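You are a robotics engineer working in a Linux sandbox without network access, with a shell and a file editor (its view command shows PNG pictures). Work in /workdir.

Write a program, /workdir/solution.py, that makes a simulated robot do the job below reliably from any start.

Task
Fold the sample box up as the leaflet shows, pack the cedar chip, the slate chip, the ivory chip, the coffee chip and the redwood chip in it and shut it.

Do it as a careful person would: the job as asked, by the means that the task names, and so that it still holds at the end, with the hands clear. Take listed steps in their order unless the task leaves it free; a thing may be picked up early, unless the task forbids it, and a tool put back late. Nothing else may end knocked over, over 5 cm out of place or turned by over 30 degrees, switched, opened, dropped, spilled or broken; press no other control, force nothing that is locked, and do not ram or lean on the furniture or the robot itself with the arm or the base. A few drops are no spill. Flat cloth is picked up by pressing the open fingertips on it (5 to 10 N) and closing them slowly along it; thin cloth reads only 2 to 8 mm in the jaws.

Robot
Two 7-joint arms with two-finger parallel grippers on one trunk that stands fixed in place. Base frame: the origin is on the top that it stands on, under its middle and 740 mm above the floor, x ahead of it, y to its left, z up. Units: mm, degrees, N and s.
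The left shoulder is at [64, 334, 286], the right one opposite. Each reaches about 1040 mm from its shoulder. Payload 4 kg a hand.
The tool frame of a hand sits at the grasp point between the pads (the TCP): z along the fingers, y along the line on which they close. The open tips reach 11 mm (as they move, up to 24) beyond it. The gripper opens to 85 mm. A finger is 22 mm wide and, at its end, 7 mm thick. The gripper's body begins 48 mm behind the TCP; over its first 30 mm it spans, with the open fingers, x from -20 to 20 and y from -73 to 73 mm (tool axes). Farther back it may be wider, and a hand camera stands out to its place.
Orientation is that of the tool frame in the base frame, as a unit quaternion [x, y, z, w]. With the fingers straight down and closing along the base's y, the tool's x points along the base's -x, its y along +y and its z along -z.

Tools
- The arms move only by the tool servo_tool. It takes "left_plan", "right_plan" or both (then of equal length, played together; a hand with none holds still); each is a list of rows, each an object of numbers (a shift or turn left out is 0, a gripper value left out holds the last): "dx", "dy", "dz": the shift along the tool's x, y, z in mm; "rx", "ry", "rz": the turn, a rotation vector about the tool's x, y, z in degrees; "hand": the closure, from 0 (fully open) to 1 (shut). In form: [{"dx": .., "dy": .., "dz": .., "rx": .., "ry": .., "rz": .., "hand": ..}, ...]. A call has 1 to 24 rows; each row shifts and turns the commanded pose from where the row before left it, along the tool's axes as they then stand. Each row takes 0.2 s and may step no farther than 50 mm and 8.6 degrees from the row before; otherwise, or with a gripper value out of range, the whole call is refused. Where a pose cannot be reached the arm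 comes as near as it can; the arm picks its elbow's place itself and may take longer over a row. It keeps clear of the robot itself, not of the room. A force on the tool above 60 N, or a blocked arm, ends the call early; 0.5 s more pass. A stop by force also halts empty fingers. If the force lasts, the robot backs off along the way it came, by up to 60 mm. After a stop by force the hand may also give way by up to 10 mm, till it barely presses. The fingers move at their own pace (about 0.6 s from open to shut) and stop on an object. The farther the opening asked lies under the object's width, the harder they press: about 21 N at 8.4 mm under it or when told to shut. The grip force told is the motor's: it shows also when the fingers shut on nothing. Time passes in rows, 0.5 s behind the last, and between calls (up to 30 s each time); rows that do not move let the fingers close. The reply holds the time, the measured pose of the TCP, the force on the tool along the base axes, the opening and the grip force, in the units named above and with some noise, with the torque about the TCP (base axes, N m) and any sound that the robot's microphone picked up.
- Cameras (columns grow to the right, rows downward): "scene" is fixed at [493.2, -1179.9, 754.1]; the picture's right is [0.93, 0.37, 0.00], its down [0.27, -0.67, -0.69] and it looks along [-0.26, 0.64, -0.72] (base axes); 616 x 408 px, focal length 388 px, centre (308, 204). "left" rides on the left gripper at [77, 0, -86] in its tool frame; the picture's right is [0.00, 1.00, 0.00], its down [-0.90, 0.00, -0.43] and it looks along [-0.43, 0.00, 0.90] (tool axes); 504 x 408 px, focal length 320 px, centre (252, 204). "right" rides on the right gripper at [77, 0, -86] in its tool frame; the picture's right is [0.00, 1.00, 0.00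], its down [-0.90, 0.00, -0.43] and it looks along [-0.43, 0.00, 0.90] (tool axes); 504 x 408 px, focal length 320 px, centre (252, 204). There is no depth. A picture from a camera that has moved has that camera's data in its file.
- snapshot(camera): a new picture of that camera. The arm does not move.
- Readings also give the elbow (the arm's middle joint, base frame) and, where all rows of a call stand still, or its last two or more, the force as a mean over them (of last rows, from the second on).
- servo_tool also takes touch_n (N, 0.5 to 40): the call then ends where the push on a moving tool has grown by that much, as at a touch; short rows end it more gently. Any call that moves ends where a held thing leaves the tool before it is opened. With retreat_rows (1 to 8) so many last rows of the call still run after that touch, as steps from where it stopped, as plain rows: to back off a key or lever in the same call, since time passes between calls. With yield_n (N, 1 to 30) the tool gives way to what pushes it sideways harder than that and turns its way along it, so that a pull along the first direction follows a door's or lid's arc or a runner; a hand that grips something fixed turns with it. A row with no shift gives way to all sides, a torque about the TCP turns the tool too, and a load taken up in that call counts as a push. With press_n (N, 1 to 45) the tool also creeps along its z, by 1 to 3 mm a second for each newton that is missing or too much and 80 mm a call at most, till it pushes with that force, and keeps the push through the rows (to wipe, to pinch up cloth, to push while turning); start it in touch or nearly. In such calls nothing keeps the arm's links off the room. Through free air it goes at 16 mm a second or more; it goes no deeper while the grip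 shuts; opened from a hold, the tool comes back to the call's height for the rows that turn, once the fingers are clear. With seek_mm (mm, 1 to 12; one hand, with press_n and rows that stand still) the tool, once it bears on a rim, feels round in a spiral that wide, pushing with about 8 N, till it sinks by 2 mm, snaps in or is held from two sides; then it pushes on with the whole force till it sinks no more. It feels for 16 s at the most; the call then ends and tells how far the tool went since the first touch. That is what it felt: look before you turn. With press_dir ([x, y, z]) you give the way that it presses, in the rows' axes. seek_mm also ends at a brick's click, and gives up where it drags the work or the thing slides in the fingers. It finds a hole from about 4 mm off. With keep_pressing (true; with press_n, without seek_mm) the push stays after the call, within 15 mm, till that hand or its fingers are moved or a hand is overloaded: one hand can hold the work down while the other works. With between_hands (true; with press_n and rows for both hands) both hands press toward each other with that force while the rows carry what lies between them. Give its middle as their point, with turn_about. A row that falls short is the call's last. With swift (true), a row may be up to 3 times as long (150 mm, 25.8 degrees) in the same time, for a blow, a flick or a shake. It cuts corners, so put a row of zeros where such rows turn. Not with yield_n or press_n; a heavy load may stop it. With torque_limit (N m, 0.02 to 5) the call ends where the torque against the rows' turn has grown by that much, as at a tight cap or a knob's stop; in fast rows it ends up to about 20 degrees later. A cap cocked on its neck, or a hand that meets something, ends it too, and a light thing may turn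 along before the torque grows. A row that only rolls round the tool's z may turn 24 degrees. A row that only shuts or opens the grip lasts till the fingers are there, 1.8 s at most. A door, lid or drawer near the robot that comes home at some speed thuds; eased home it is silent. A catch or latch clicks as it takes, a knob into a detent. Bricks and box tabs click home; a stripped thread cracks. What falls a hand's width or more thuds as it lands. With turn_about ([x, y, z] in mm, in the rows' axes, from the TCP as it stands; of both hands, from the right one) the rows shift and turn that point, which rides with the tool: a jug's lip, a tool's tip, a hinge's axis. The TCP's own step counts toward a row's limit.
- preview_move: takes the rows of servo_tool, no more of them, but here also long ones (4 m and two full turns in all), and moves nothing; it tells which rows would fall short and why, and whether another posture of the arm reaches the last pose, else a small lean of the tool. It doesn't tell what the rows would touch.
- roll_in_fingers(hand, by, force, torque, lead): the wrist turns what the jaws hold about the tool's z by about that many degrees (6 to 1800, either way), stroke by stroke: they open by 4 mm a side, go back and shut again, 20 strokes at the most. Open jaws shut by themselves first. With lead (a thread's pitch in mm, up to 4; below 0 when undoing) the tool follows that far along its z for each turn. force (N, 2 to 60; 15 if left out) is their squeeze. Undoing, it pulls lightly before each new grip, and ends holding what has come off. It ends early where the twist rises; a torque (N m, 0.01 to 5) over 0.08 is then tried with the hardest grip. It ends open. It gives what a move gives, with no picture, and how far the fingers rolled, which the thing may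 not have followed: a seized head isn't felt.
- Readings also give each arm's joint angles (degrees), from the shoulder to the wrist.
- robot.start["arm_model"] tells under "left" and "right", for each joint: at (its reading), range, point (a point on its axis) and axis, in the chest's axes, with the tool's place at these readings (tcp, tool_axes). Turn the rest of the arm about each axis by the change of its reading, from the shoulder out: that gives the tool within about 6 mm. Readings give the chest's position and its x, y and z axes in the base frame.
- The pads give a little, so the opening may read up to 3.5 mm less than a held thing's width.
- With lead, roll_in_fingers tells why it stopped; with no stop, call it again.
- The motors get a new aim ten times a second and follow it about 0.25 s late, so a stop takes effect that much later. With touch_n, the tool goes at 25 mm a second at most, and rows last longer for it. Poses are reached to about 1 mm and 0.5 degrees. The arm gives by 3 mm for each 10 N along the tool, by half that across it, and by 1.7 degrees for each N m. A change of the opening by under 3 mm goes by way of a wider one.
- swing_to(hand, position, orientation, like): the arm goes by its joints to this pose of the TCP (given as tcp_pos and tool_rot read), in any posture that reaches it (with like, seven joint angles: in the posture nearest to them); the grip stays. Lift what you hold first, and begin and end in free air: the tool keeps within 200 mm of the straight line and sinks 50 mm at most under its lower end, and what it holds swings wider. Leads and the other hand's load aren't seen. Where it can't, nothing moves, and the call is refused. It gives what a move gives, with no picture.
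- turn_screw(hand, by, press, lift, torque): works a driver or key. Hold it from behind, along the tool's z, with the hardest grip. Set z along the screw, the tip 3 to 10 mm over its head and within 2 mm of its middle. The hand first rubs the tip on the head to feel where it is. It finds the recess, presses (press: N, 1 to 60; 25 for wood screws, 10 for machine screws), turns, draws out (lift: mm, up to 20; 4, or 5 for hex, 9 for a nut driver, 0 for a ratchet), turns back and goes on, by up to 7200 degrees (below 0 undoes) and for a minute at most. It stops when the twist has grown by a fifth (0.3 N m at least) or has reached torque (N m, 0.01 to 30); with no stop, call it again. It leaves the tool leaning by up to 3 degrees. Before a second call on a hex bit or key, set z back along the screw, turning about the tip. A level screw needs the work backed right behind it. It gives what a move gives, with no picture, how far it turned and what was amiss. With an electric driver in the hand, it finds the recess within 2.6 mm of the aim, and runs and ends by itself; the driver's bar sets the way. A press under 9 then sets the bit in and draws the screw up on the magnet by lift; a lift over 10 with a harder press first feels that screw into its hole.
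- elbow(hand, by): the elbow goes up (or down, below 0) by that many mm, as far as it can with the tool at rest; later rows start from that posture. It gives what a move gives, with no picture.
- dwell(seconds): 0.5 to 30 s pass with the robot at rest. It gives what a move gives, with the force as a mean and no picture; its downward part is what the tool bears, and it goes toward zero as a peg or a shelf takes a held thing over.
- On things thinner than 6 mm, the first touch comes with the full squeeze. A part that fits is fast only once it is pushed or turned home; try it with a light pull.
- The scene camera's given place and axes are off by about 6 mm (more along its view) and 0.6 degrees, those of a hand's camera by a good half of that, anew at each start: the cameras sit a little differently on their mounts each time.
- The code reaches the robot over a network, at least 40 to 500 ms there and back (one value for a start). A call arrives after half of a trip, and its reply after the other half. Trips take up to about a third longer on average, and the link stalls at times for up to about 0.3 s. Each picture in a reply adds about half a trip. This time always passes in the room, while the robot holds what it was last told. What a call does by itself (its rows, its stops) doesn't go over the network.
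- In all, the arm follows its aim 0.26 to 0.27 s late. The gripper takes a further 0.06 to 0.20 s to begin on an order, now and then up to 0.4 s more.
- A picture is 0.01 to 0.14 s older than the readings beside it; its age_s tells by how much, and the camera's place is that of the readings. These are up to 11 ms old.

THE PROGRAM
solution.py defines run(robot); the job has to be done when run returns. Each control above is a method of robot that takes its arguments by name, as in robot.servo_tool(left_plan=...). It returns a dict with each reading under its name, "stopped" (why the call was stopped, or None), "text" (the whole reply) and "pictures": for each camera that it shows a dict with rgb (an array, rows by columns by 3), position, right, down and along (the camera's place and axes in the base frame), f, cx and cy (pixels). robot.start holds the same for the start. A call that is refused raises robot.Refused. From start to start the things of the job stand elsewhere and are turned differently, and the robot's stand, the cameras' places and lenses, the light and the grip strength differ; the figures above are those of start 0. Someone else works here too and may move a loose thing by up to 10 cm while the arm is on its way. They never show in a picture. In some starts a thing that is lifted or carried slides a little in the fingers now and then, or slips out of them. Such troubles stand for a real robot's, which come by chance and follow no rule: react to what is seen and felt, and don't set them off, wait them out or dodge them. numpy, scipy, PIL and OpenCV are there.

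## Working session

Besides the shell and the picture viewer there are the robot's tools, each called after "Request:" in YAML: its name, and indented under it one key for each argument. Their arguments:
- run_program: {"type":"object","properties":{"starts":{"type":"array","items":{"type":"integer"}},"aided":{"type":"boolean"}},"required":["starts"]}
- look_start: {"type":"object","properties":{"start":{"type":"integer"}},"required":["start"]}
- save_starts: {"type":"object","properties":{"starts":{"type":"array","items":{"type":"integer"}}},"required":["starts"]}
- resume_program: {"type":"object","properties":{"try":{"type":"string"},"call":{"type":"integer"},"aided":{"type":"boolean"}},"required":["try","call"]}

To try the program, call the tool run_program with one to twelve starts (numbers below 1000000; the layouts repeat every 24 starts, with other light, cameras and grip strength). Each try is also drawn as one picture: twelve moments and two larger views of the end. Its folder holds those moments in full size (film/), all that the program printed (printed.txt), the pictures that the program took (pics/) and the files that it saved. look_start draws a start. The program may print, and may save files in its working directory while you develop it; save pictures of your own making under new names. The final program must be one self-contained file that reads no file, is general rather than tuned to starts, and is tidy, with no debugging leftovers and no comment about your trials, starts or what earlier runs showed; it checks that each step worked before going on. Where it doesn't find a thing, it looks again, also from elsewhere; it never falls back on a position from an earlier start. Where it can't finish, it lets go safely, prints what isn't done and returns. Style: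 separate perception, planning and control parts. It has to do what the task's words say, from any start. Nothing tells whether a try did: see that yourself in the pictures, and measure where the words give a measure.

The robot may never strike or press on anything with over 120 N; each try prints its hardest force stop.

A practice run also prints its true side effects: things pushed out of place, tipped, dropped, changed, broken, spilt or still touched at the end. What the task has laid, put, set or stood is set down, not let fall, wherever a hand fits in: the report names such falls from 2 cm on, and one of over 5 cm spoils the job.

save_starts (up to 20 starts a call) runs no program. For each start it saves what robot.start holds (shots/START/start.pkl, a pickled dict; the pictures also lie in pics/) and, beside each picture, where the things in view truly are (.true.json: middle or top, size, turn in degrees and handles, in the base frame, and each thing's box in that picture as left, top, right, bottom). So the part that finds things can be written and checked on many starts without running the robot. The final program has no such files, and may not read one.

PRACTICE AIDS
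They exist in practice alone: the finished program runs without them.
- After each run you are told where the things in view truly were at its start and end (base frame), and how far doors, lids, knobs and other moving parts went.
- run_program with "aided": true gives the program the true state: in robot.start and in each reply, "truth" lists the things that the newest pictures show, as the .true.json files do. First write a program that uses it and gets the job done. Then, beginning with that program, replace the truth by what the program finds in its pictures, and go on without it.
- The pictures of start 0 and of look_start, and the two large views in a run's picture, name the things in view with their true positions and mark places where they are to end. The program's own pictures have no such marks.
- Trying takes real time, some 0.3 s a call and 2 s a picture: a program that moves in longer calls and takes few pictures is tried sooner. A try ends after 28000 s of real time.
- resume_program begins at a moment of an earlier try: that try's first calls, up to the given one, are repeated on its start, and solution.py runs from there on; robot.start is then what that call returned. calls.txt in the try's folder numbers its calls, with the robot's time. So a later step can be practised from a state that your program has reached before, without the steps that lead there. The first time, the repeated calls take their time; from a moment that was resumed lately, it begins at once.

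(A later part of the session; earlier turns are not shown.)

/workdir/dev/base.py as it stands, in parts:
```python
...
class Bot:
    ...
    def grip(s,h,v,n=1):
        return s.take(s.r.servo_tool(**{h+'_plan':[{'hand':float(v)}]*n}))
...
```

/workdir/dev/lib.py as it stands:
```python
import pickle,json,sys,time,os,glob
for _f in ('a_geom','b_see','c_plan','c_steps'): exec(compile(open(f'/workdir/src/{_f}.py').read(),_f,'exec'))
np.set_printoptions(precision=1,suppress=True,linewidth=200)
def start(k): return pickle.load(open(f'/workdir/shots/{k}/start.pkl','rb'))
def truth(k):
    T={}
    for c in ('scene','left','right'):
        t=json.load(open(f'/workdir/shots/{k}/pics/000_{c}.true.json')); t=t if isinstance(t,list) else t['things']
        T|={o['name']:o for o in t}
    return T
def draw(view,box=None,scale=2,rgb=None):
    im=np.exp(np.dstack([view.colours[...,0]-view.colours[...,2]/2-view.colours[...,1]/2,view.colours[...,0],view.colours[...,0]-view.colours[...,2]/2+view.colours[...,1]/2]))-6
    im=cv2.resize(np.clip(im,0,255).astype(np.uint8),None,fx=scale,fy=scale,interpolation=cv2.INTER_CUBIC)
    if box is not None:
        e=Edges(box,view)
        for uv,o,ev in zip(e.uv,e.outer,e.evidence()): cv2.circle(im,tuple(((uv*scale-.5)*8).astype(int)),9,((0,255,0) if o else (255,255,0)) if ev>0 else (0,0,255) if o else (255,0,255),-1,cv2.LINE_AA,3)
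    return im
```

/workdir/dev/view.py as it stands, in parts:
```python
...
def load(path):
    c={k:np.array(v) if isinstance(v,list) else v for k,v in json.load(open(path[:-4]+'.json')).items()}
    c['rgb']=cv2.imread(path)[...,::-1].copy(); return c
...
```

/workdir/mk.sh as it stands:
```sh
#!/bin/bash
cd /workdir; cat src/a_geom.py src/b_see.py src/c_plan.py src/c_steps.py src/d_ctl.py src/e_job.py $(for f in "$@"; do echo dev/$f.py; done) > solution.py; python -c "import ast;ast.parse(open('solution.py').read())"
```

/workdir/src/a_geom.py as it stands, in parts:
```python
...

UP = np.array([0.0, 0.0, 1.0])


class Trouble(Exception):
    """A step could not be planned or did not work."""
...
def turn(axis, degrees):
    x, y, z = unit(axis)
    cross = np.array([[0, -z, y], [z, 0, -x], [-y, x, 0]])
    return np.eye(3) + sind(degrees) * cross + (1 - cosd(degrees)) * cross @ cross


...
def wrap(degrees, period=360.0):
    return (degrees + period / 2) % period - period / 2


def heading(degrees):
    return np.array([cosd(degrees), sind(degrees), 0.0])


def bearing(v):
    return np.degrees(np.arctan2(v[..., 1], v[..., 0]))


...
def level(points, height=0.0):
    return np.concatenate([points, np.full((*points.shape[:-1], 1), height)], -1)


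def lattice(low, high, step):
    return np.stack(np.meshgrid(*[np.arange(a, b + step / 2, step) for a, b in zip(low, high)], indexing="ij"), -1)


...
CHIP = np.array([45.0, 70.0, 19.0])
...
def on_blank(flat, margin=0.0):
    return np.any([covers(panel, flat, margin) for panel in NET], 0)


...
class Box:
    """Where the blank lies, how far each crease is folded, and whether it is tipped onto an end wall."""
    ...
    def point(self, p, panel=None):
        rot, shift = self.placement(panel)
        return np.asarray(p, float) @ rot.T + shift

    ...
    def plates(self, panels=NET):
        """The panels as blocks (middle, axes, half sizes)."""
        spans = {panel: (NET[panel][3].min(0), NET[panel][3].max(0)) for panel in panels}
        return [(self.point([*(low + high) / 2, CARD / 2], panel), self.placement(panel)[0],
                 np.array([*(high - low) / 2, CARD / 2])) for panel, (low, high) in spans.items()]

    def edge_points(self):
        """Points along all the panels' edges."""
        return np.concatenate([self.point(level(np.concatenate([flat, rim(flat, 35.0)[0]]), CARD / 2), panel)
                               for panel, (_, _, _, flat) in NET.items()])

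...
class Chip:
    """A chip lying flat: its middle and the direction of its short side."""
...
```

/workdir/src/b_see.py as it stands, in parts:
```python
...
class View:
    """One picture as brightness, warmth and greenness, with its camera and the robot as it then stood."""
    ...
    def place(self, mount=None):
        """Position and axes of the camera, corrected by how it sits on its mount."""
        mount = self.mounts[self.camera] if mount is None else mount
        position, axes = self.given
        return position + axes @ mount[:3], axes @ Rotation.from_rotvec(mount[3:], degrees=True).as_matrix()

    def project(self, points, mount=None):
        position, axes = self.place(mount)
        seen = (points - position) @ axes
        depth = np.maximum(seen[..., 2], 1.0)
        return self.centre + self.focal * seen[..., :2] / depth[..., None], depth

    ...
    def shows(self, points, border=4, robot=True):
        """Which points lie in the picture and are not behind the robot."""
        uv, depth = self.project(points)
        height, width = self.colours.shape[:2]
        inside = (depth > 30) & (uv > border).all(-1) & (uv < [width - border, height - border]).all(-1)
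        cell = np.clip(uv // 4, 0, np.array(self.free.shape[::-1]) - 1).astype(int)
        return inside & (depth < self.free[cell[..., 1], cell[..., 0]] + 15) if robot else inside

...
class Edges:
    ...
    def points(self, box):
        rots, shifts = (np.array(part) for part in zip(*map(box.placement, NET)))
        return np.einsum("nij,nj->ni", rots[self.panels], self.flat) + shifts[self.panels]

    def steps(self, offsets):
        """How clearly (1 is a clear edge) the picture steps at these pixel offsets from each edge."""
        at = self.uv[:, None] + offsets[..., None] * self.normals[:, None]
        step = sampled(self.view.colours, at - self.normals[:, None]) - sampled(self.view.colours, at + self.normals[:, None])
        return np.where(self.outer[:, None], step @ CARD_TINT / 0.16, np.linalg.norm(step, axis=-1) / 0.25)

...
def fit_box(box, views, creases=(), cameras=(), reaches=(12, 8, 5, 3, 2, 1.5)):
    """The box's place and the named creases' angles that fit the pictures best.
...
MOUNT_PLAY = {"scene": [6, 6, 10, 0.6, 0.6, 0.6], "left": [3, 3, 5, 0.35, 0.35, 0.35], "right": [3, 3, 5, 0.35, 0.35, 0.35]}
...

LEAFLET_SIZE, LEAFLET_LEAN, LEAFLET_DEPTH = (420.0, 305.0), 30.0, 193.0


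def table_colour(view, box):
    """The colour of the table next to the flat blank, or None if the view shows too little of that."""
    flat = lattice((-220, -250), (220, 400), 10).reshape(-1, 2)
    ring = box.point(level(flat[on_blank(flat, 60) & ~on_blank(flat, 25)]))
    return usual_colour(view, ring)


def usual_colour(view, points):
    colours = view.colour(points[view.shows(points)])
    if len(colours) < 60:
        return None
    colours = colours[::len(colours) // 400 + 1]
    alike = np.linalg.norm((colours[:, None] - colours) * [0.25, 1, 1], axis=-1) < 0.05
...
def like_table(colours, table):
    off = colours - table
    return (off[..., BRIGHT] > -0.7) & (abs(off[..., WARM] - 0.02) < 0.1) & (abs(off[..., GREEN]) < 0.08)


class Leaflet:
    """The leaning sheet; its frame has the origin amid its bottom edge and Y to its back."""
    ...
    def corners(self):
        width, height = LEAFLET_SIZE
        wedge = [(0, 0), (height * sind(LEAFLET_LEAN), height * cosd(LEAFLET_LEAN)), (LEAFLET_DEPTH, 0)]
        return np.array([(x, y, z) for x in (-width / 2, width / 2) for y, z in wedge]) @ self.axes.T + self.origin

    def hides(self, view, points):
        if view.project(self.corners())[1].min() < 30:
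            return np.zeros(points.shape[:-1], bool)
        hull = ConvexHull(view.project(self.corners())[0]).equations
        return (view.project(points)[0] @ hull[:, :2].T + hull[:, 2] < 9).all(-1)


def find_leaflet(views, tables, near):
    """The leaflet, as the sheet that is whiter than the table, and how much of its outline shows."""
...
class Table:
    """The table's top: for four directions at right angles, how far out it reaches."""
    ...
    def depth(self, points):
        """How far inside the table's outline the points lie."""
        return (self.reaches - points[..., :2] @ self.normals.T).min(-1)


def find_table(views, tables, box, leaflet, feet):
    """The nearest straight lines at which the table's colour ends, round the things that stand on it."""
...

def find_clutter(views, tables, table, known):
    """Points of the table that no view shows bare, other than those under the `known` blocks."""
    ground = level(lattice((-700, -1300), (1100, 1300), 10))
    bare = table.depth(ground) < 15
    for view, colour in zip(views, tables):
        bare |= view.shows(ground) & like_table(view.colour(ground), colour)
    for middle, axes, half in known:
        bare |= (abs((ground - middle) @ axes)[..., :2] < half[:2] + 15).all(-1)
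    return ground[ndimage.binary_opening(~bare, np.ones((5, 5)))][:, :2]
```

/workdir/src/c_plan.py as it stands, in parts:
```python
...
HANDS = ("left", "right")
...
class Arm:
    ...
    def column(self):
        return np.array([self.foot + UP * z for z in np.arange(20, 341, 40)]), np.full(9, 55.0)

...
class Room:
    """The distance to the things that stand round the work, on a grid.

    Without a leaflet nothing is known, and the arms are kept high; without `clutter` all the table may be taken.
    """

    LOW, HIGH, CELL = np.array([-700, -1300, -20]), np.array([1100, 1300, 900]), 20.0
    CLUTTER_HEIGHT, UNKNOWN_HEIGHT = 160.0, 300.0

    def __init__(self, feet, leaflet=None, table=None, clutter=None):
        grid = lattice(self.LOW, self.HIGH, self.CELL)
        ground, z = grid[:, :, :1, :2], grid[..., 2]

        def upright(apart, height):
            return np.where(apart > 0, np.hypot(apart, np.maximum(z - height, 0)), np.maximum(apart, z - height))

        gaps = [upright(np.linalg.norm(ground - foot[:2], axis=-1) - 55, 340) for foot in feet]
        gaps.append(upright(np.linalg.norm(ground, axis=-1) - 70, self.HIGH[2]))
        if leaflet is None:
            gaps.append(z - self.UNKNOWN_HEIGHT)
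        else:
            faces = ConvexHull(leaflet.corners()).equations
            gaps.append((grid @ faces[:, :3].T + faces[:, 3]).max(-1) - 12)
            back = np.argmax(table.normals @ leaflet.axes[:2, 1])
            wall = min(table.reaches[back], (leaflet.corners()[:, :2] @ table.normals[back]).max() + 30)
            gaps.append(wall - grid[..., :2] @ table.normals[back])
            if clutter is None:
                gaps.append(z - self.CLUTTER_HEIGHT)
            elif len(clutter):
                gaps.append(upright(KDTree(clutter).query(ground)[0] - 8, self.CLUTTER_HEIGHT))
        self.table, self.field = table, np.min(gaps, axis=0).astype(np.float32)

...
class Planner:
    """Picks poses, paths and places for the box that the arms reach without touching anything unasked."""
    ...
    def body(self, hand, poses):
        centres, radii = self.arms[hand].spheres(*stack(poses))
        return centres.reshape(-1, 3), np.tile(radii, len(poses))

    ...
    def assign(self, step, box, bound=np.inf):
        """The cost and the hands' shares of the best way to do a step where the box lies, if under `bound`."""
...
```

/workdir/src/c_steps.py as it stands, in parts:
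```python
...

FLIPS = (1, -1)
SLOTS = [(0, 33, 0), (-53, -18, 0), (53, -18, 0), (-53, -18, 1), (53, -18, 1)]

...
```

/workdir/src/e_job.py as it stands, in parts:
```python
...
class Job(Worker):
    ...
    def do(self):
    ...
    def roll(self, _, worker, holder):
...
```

```bash
cd /workdir; cat > dev/rooms.py <<'E'
exec(open('/workdir/dev/lib.py').read())
from multiprocessing import Pool
SH={0:(242,54),2:(242,54),5:(192,104),7:(192,104),11:(192,104),13:(242,154),18:(242,-46),21:(192,104),23:(192,104),14:(62,209),22:(62,209)}
def one(k):
    s=start(k); TT=truth(k); T=TT['sample box']; M={c:np.zeros(6) for c in MOUNT_PLAY}; P=Planner(s)
    parts=[x for h in HANDS for x in (P.body(h,[(np.array(s[h+'_tcp_pos']),Rotation.from_quat(s[h+'_tool_rot']).as_matrix(),85.)]),P.arms[h].column())]
    v=View('scene',s['pictures']['scene'],tuple(map(np.concatenate,zip(*parts))),M)
    b=Box(T['centre'],T['yaw']); c=table_colour(v,b); L,_=find_leaflet([v],[c],b.origin); tb=find_table([v],[c],b,L,P.feet)
    if k==3: tb.reaches[3]=930
    sh=TT['green t-shirt']['centre'][:2] if 'green t-shirt' in TT else SH[k]
    print(k,tb.yaw,tb.reaches,flush=True)
    return dict(box=(T['centre'],T['yaw']),leaf=(L.origin[:2],bearing(L.axes[:,0])),table=(tb.yaw,tb.reaches),shirt=sh,chips=[(v['centre'],v['yaw']) for n,v in TT.items() if 'chip' in n])
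cv2.setNumThreads(1)
pickle.dump(Pool(2).map(one,range(24),1),open('dev/rooms.pkl','wb'))
E
cat > dev/fake.py <<'E'
import os; os.environ['OPENBLAS_NUM_THREADS']='1'
exec(open('/workdir/dev/lib.py').read())
for _f in ('d_ctl','e_job'): exec(compile(open(f'/workdir/src/{_f}.py').read(),_f,'exec'))
ROOMS=pickle.load(open('/workdir/dev/rooms.pkl','rb'))
class FR:
    def __init__(s,k): s.start=start(k)
class FH(Hands):
    w=None
    def move(s,paths,step=45,holding=False,**o):
        for h,p in paths.items(): s.aim[h]=p[-1]
    def pose(s,h): return s.aim[h] if hasattr(s,'aim') else super().pose(h)
    def width(s,h): return (6.5 if s.aim[h][2]==0 else s.aim[h][2]) if hasattr(s,'aim') else 85.
    def dwell(s,t): pass
    def force(s,h): return np.zeros(3)
    def resync(s,h): pass
class Fake(Job):
    def __init__(s,k):
        r=FR(k); super().__init__(r); s.hands=FH(r,s.planner.arms); s.k=k; s.t=time.time(); s.log=[]; s.legs=0
    def view(s,c,p=None): return True
    def locate(s,views,creases=()): pass
    def lift_edge(s,*a): pass
    def survey(s):
        R=ROOMS[s.k]; s.box=Box(*R['box']); g=lattice((-140,-140),(140,140),10).reshape(-1,2)
        s.planner.room=Room(s.planner.feet,Leaflet(*R['leaf']),Table(*R['table']),g[np.hypot(*g.T)<135]+R['shirt']); s.planner.chips=[Chip(*c) for c in R['chips']]
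        while len(s.planner.chips)<5: s.planner.chips.append(Chip((60,-100,10),0))
    def slide(s,grip,places):
        s.legs+=1; s.log.append(f'   {grip.hand[0]}{(grip.part.panel or "drag")[0]}>{places[-1].round().astype(int)}'); super().slide(grip,places)
    def arrange(s,steps):
        key,shares=super().arrange(steps); c=s.planner.assign(steps[key],s.box)[0]
        s.log.append(f'{key if isinstance(key,str) else "chip"} {c:.0f} {[(x.hand[0],x.variant.astype(int).tolist()) for x in shares]} t={time.time()-s.t:.0f}'); return key,shares
def one(k):
    import io,contextlib,traceback
    J=Fake(k); out=io.StringIO(); res='ok'
    with contextlib.redirect_stdout(out):
        try: J.do()
        except Trouble as e: res='FAIL '+str(e)
        except Exception: res=traceback.format_exc()
    open(f'/tmp/fake{k}.txt','w').write('\n'.join(J.log)+'\n'+out.getvalue())
    print(k,res,'legs',J.legs,'t %.0f'%(time.time()-J.t),'notes',len(out.getvalue().splitlines()),flush=True)
if __name__=='__main__':
    from multiprocessing import Pool
    ks=[int(a) for a in sys.argv[1:]] or range(24)
    Pool(2).map(one,ks,1)
E
python dev/rooms.py | sort -n | tr '\n' ';'; timeout 500 python dev/fake.py 2 5; cat /tmp/fake2.txt /tmp/fake5.txt
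```

```text
0 88.0 [371.1 205.5 927.6 485.4];1 0.0 [ 447.7  374.9  217.3 1035.7];2 0.0 [457.1 375.  220.5 925.1];3 0.0 [463.8 375.1 219.2 930. ];4 0.0 [ 639.9 1012.2   46.9  374.9];5 0.0 [414.9 385.  267.5 867.5];6 89.0 [422.6 226.  840.6 467.4];7 1.0 [396.5 393.6 290.  875.5];8 1.0 [396.8 383.6 275.1 885.9];9 0.0 [458.1 375.2 263.  930. ];10 1.0 [392.1 387.5 295.9 877.8];11 1.0 [391.9 373.9 282.5 882.6];12 0.0 [402.5 375.3 272.8 872.8];13 0.0 [465.5 456.  209.3 834.3];14 45.0 [392.  306.1 282.4 975.9];15 0.0 [ 457.7  375.   232.  1020.2];16 0.0 [462.7 375.  214.1 930.2];17 89.0 [828.4  71.5 373.7 625.5];18 0.0 [ 451.4  375.   222.2 1031.9];19 1.0 [445.5 373.9 289.1 941.5];20 1.0 [468.6 373.9 218.7 918.9];21 89.0 [431.2 256.1 893.  403.4];22 46.0 [393.1 297.1 285.9 969.9];23 0.0 [408.6 375.  256.7 883.3];5 Traceback (most recent call last):
  File "/workdir/dev/fake.py", line 35, in one
    try: J.do()
         ~~~~^^
  File "e_job", line 227, in do
  File "e_job", line 377, in pack
  File "/workdir/dev/fake.py", line 29, in arrange
    key,shares=super().arrange(steps); c=s.planner.assign(steps[key],s.box)[0]
               ~~~~~~~~~~~~~~~^^^^^^^
  File "e_job", line 143, in arrange
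ValueError: min() iterable argument is empty
 legs 9 t 28 notes 0
2 Traceback (most recent call last):
  File "/workdir/dev/fake.py", line 35, in one
    try: J.do()
         ~~~~^^
  File "e_job", line 227, in do
  File "e_job", line 377, in pack
  File "/workdir/dev/fake.py", line 29, in arrange
    key,shares=super().arrange(steps); c=s.planner.assign(steps[key],s.box)[0]
               ~~~~~~~~~~~~~~~^^^^^^^
  File "e_job", line 143, in arrange
ValueError: min() iterable argument is empty
 legs 11 t 33 notes 0
right side 39 [('r', [0, -15, -1]), ('l', [0, 0, 80, 42, 1])] t=1
   rr>[ 405 -547 -219]
   rr>[ 405 -507  101]
left side 19 [('r', [20, 0, 1]), ('l', [20, 20, 160, 42, 1])] t=4
left front ear 12 [('r', [0, 0, 0]), ('l', [70, 40, 180, 24, -1])] t=5
   rl>[ 405 -427  121]
right front ear 24 [('l', [0, 20, 45]), ('r', [0, 0, 0, 12, 1])] t=10
   rl>[ 285 -627  161]
front wall 7 [('r', [-1, -10, -1])] t=12
left side 0 [('r', [0, 0, -1])] t=12
right side 7 [('r', [0, -12, 1])] t=12
   rr>[ 365 -547  321]
inner wall 22 [('r', [-25, -10, 1, 0]), ('l', [-25, 68, 320, 33, 1])] t=16
wall top 7 [('r', [0, -10, 1])] t=16
   rr>[ 325 -507  281]
right back ear 15 [('r', [0, 0, 0]), ('l', [-70, 0, 0, 24, -1])] t=21
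   rl>[ 405 -427  181]
left back ear 7 [('r', [0, 0, 0]), ('l', [70, 0, 80, 24, 1])] t=24
   rl>[ 405 -427  141]
back wall 1 [('r', [-1, 30, -1])] t=26
lid flap 6 [('r', [15, -1])] t=26
   rl>[ 285 -547  201]
left lid wing 0 [('r', [0, 1])] t=28
right lid wing 1 [('r', [0, -1])] t=28
   rr>[ 205 -467  261]
lid flap 17 [('r', [50, 0, 1]), ('l', [-50, 165, 0, 33, 1])] t=31
chip 6 [('r', [-20, 0])] t=31
chip 15 [('r', [-25, 0])] t=31
chip 18 [('r', [-35, 0])] t=31
   rr>[ 245 -347  281]
chip 6 [('l', [-15, 0])] t=33
right side 44 [('r', [40, -15, -1]), ('l', [0, 40, 80, 42, 1])] t=1
   rr>[ 239 -503  153]
left side 23 [('r', [0, 15, 1]), ('l', [0, 0, 100, 33, 1])] t=5
left front ear 20 [('r', [90, 10, 270]), ('l', [70, 0, 80, 33, 1])] t=6
   rl>[ 359 -463  153]
right front ear 21 [('l', [180, 10, 45]), ('r', [0, 0, 0, 12, 1])] t=9
   rl>[ 239 -663  153]
front wall 7 [('r', [-1, -10, -1])] t=10
left side 0 [('r', [0, 0, -1])] t=11
right side 5 [('r', [0, -12, 1])] t=11
   rl>[ 279 -383  153]
inner wall 11 [('l', [25, 0, -1, 0]), ('r', [25, 68, 320, 24, 1])] t=14
wall top 0 [('l', [0, 0, -1])] t=15
left back ear 14 [('r', [90, 10, 270]), ('l', [70, 0, 60, 12, 1])] t=15
   rl>[ 279 -383  253]
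right back ear 12 [('r', [0, 10, 180]), ('l', [-70, 0, 100, 0, 1])] t=18
   rl>[ 359 -463  153]
back wall 1 [('r', [-1, 30, -1])] t=20
lid flap 6 [('r', [15, -1])] t=20
   rl>[ 279 -543  193]
left lid wing 0 [('r', [0, 1])] t=22
right lid wing 4 [('r', [0, -1])] t=22
   rl>[ 319 -343  173]
lid flap 17 [('r', [0, -10, 1]), ('l', [0, 165, 100, 33, 1])] t=25
chip 16 [('l', [-15, 180])] t=25
chip 19 [('l', [-10, 180])] t=25
   rl>[ 279 -383  153]
chip 23 [('l', [20, 0])] t=28
```

```bash
cd /workdir; cat >> dev/lib.py <<'E'
def load_views(packed,mounts):
    return [View(c,p|{'rgb':cv2.imdecode(p['rgb'],1)},b,mounts) for c,p,b in packed]
def sheet(ims,cols,path='pics/a.png',w=None):
    h=max(i.shape[0] for i in ims); W=max(i.shape[1] for i in ims)
    ims=[np.pad(i,((0,h-i.shape[0]),(0,W-i.shape[1]),(0,0))) for i in ims]; ims+=[ims[0]*0]*(-len(ims)%cols)
    im=np.vstack([np.hstack(ims[i:i+cols]) for i in range(0,len(ims),cols)])
    if w: im=cv2.resize(im,None,fx=w/im.shape[1],fy=w/im.shape[1],interpolation=cv2.INTER_AREA)
    cv2.imwrite(path,im)
E
cat > /tmp/t.py <<'E'
exec(open('/workdir/dev/lib.py').read())
d=pickle.load(open('runs/077_start2/survey.pkl','rb')); M={c:np.zeros(6) for c in MOUNT_PLAY}
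V=load_views(d['views'],M); b=fit_box(Box(*d['box']),V,cameras=tuple(M))
sheet([draw(v,b,1) for v in V[:11]],4,w=1800)
E
python /tmp/t.py
```

```text
(no output)
```

View /workdir/pics/a.png

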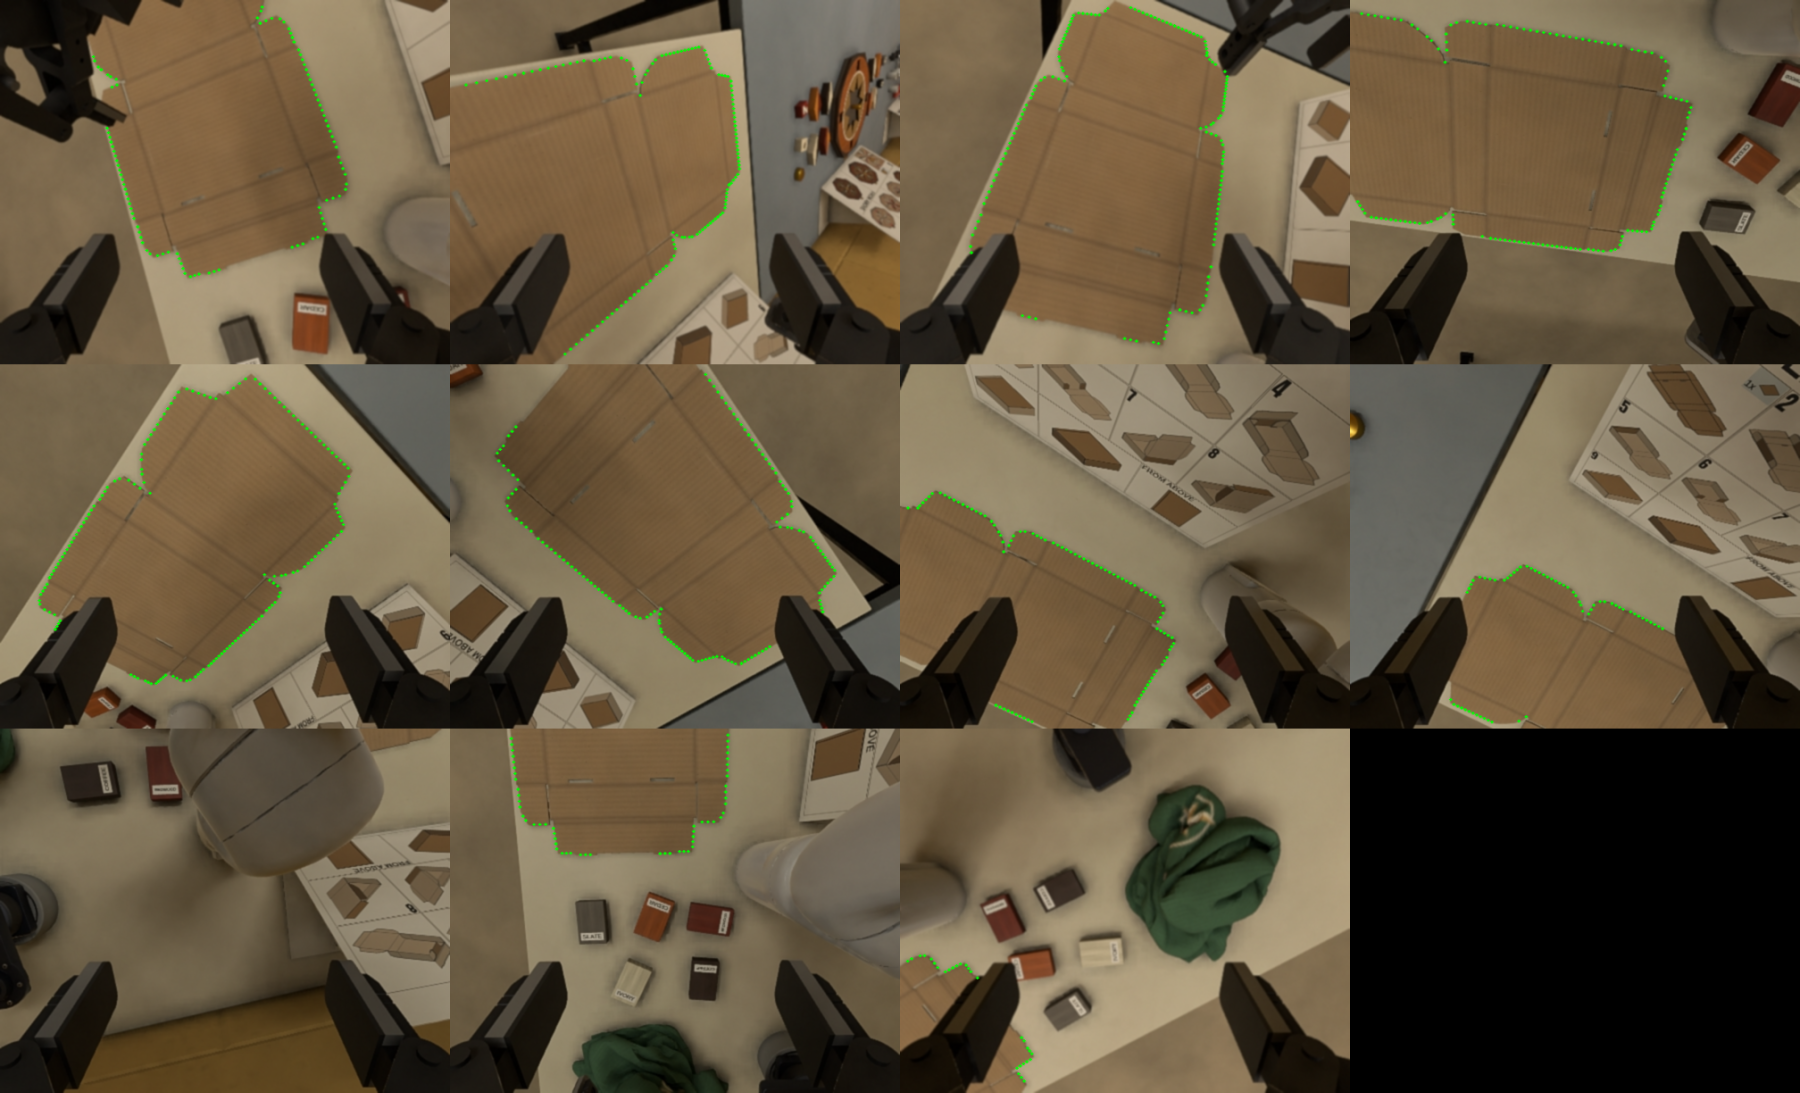

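```bash
cd /workdir; python - <<'E'
s=open('src/b_see.py').read()
i=s.index('def find_clutter(')
s=s[:i]+'''def find_clutter(views, tables, table, known):
    """Points over the table that no view shows empty, other than those over the `known` blocks."""
    ground = level(lattice((-700, -1300), (1100, 1300), 10))
    bare = table.depth(ground) < 15
    for middle, axes, half in known:
        bare |= (abs((ground - middle) @ axes)[..., :2] < half[:2] + 15).all(-1)

    def seen_through(points):
        return np.any([view.shows(points) & like_table(view.colour(points), colour) for view, colour in zip(views, tables)], 0)

    layers = [ground[ndimage.binary_opening(~bare & ~seen_through(ground), np.ones((5, 5)))]]
    for _ in range(int(CLUTTER_HEIGHT // 20)):
        above = layers[-1] + UP * 20
        layers.append(above[~seen_through(above)] if len(above) else above)
    return np.concatenate(layers)


# ---- the chips -----------------------------------------------------------------------

def chip_edges(view, centres, yaw, reach):
    """For chips at these centres, the colour step across each side's top and bottom edge (chip, side, top or bottom)."""
    axes = turn(UP, yaw)
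    normals = np.array([axes[:, 0], axes[:, 1], -axes[:, 0], -axes[:, 1]])
    halves = np.tile(CHIP[:2], 2) / 2
    spread = np.linspace(-0.8, 0.8, 5)[:, None] * np.roll(halves[:, None] * normals, 1, 0)[:, None]
    edges = (halves[:, None] * normals)[:, None, None] + spread[:, None] + np.outer(FLIPS, UP * CHIP[2] / 2)[:, None]
    inner, outer = (view.colour(centres[:, None, None, None] + edges + sign * reach * normals[:, None, None]) for sign in (-1, 1))
    steps = np.linalg.norm(inner - outer, axis=-1)
    steps[:, :, 1] *= ((view.place()[0] - centres) @ normals.T > halves)[..., None]
    return steps


def chip_shown(view, centres):
    return view.shows(centres[:, None] + 45 * np.array([heading(azimuth) for azimuth in range(0, 360, 45)])).all(1)


def fit_chip(views, chip, reach=12.0, twist=12.0):
    """The chip near this guess that fits the pictures best, and how clear its faintest side is (1 is clear)."""
    views = [view for view in views if chip_shown(view, chip.centre[None])[0]]
    if not views:
        return chip, 0.0
    for span, step, turns in ((reach, 3.0, np.arange(-twist, twist + 1, 6)), (3.0, 0.75, np.arange(-4.5, 5, 1.5))):
        centres = chip.centre + level(lattice((-span, -span), (span, span), step).reshape(-1, 2))
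        scores = np.array([sum(np.tanh(chip_edges(view, centres, chip.yaw + change, step + 0.5) / 0.3).mean((1, 3)) @ [1, 0.7]
                               for view in views) for change in turns])
        change, centre = np.unravel_index(scores.argmax(), scores.shape)
        chip = Chip(centres[centre], chip.yaw + turns[change])
    sides = [np.clip(chip_edges(view, chip.centre[None], chip.yaw, 2.5)[0].max(1) / 0.16, 0, 1).mean(1) for view in views]
    return chip, np.mean(sides, 0).min()


def find_chips(views, backgrounds, centres):
    """(Clearness, chip) for the chips near these centres, clearest first.

    A view's background tells which of the points round a chip look as they should.
    """
    guesses = []
    for view, background in zip(views, backgrounds):
        seen = centres[chip_shown(view, centres)]
        ring = seen[:, None] + 56 * np.array([heading(azimuth) for azimuth in range(0, 360, 20)]) - UP * CHIP[2] / 2
        disc = view.colour(seen[:, None] + level(lattice((-30, -30), (30, 30), 15).reshape(-1, 2), CHIP[2] / 2))
        seen = seen[(background(ring).mean(1) > 0.55) & (np.linalg.norm(disc.std(1), axis=-1) > 0.05)]
        for yaw in range(0, 180, 12) if len(seen) else ():
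            sides = np.clip(chip_edges(view, seen, yaw, 5.0).max(2) / 0.2, 0, 1).mean(2)
            guesses += [(score, *centre, yaw) for score, centre in zip(sides.min(1) + sides.mean(1), seen) if score > 1.2]
    guesses, found = np.array(sorted(guesses, reverse=True)).reshape(-1, 5), []
    while len(guesses) and len(found) < 12:
        near = [view for view in views if view.project(guesses[0, 1:4])[1] < 750]
        chip, clearness = fit_chip(near, Chip(guesses[0, 1:4], guesses[0, 4]), 18.0, 18.0)
        if all(np.linalg.norm(chip.centre - known.centre) > 40 for _, known in found):
            found.append((clearness, chip))
        guesses = guesses[np.linalg.norm(guesses[:, 1:4] - guesses[0, 1:4], axis=1) > 42]
    return sorted(found, key=lambda entry: -entry[0])


def chips_on_table(views, tables, table, leaflet):
    centres = level(lattice((-700, -1300), (1100, 1300), 7).reshape(-1, 2), CHIP[2] / 2)
    backgrounds = [lambda points, view=view, colour=colour: like_table(view.colour(points), colour) & ~leaflet.hides(view, points)
                   for view, colour in zip(views, tables)]
    return find_chips(views, backgrounds, centres[table.depth(centres) > 0])
'''
s=s.replace('LEAFLET_SIZE, LEAFLET_LEAN, LEAFLET_DEPTH = (420.0, 305.0), 30.0, 193.0\n','LEAFLET_SIZE, LEAFLET_LEAN, LEAFLET_DEPTH = (420.0, 305.0), 30.0, 193.0\nCLUTTER_HEIGHT = 160.0\n')
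s=s.replace('''def table_colour(view, box):
    """The colour of the table next to the flat blank, or None if the view shows too little of that."""
    flat = lattice((-220, -250), (220, 400), 10).reshape(-1, 2)
    ring = box.point(level(flat[on_blank(flat, 60) & ~on_blank(flat, 25)]))
    return usual_colour(view, ring)


def usual_colour(view, points):
    colours = view.colour(points[view.shows(points)])
    if len(colours) < 60:
        return None
    colours''','''def table_colour(views, box):
    """The colour of the table next to the flat blank, in views of one camera."""
    flat = lattice((-220, -250), (220, 400), 10).reshape(-1, 2)
    ring = box.point(level(flat[on_blank(flat, 60) & ~on_blank(flat, 25)]))
    colours = np.concatenate([view.colour(ring)[view.shows(ring)] for view in views])
    if not len(colours):
        raise Trouble("the table round the blank does not show")
    colours''')
open('src/b_see.py','w').write(s)
s=open('src/c_steps.py').read(); s=s.replace('FLIPS = (1, -1)\n',''); open('src/c_steps.py','w').write(s)
s=open('src/a_geom.py').read(); s=s.replace('UP = np.array([0.0, 0.0, 1.0])\n','UP = np.array([0.0, 0.0, 1.0])\nFLIPS = (1, -1)\n'); open('src/a_geom.py','w').write(s)
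s=open('src/c_plan.py').read()
s=s.replace("    CLUTTER_HEIGHT, UNKNOWN_HEIGHT = 160.0, 300.0\n","    UNKNOWN_HEIGHT = 300.0\n").replace("gaps.append(z - self.CLUTTER_HEIGHT)","gaps.append(z - CLUTTER_HEIGHT)")
s=s.replace("gaps.append(upright(KDTree(clutter).query(ground)[0] - 8, self.CLUTTER_HEIGHT))","gaps.append(np.minimum(KDTree(clutter).query(grid, distance_upper_bound=150)[0], 150) - 10)")
open('src/c_plan.py','w').write(s)
E
cat > dev/p2.py <<'E'
exec(open('/workdir/dev/lib.py').read())
from multiprocessing import Pool
def one(f):
    d=pickle.load(open(f,'rb')); M={c:np.zeros(6) for c in MOUNT_PLAY}; k=int(f.split('start')[1].split('/')[0])%24; t=time.time()
    V=load_views(d['views'],M); b=fit_box(Box(*d['box']),V,cameras=tuple(M)); L=Leaflet(d['leaflet'][0][:2],d['leaflet'][1]); feet=Planner(start(k)).feet
    col={c:table_colour([v for v in V if v.camera==c],b) for c in M}; tc=[col[v.camera] for v in V]
    tb=find_table(V,tc,b,L,feet); t1=time.time(); ch=chips_on_table(V[:-1],tc,tb,L); t2=time.time()
    TC=[v for n,v in d['T'].items() if 'chip' in n]; out=[]
    for sc,c in ch:
        tt=min(TC,key=lambda x:np.linalg.norm(c.centre-x['centre'])); out.append(f"{sc:.2f} {tt['name'][:3]} {np.linalg.norm((c.centre-tt['centre'])[:2]):.1f} {wrap(c.yaw-tt['yaw'],180):.0f}")
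    cl=find_clutter(V,tc,tb,b.plates()+[c.block for s,c in ch[:5]])
    print(f,'box',(b.origin-d['T']['sample box']['centre'])[:2],tb.yaw,tb.reaches,out,'t %.0f %.0f %.0f'%(t1-t,t2-t1,time.time()-t2),flush=True)
    im=np.zeros((400,300,3),np.uint8); px=lambda p:(int((p[0]+400)/4),int((-p[1]+(1100 if b.origin[1]>0 else 500))/4))
    for p in cl: cv2.rectangle(im,px(p),(px(p)[0]+2,px(p)[1]+2),(0,int(60+p[2]*1.2),0),-1)
    for p in b.edge_points(): cv2.circle(im,px(p),1,(60,130,200),-1)
    for s,c in ch[:5]: cv2.circle(im,px(c.centre),8,(255,255,255),1)
    cv2.polylines(im,[np.array([px(p) for p in L.corners()[[0,2,5,3]]])],True,(255,100,0),1)
    cv2.polylines(im,[np.array([px(np.linalg.solve(tb.normals[[i,(i+1)%4]],tb.reaches[[i,(i+1)%4]])) for i in range(4)])],True,(0,0,255),1)
    cv2.putText(im,str(k),(5,20),0,.7,(0,255,255),2); return im
cv2.setNumThreads(1)
sheet(Pool(2).map(one,sorted(f for a in sys.argv[1:] for f in glob.glob(f'runs/{a}*/survey.pkl')),1),6)
E
python dev/p2.py 077
```

```text
runs/077_start2/survey.pkl box [-0.3  0.5] 0.0 [452.7 375.  227.3 928.1] ['1.00 sla 1.1 1', '1.00 ced 0.9 0', '1.00 red 0.5 0', '0.99 cof 0.8 -0', '0.86 cof 202.6 73', '0.82 ivo 0.2 -0', '0.78 cof 248.5 80', '0.71 ivo 126.6 -14', '0.71 ivo 300.1 -34', '0.70 cof 200.3 -64', '0.51 cof 49.3 1', '0.27 ivo 51.9 32'] t 9 2 0
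runs/077_start4/survey.pkl box [0.  0.7] 0.0 [ 623.4 1027.9   52.2  374.9] ['1.00 cof 0.6 -2', '1.00 red 0.6 -0', '1.00 ced 0.6 0', '0.98 sla 0.0 -0', '0.88 ivo 1.0 1', '0.86 sla 207.7 42', '0.83 ivo 219.5 12', '0.63 ced 48.8 -50', '0.61 cof 50.1 -36', '0.56 ivo 142.0 -77', '0.53 ced 115.8 89', '0.33 ivo 64.5 -72'] t 9 2 0
```

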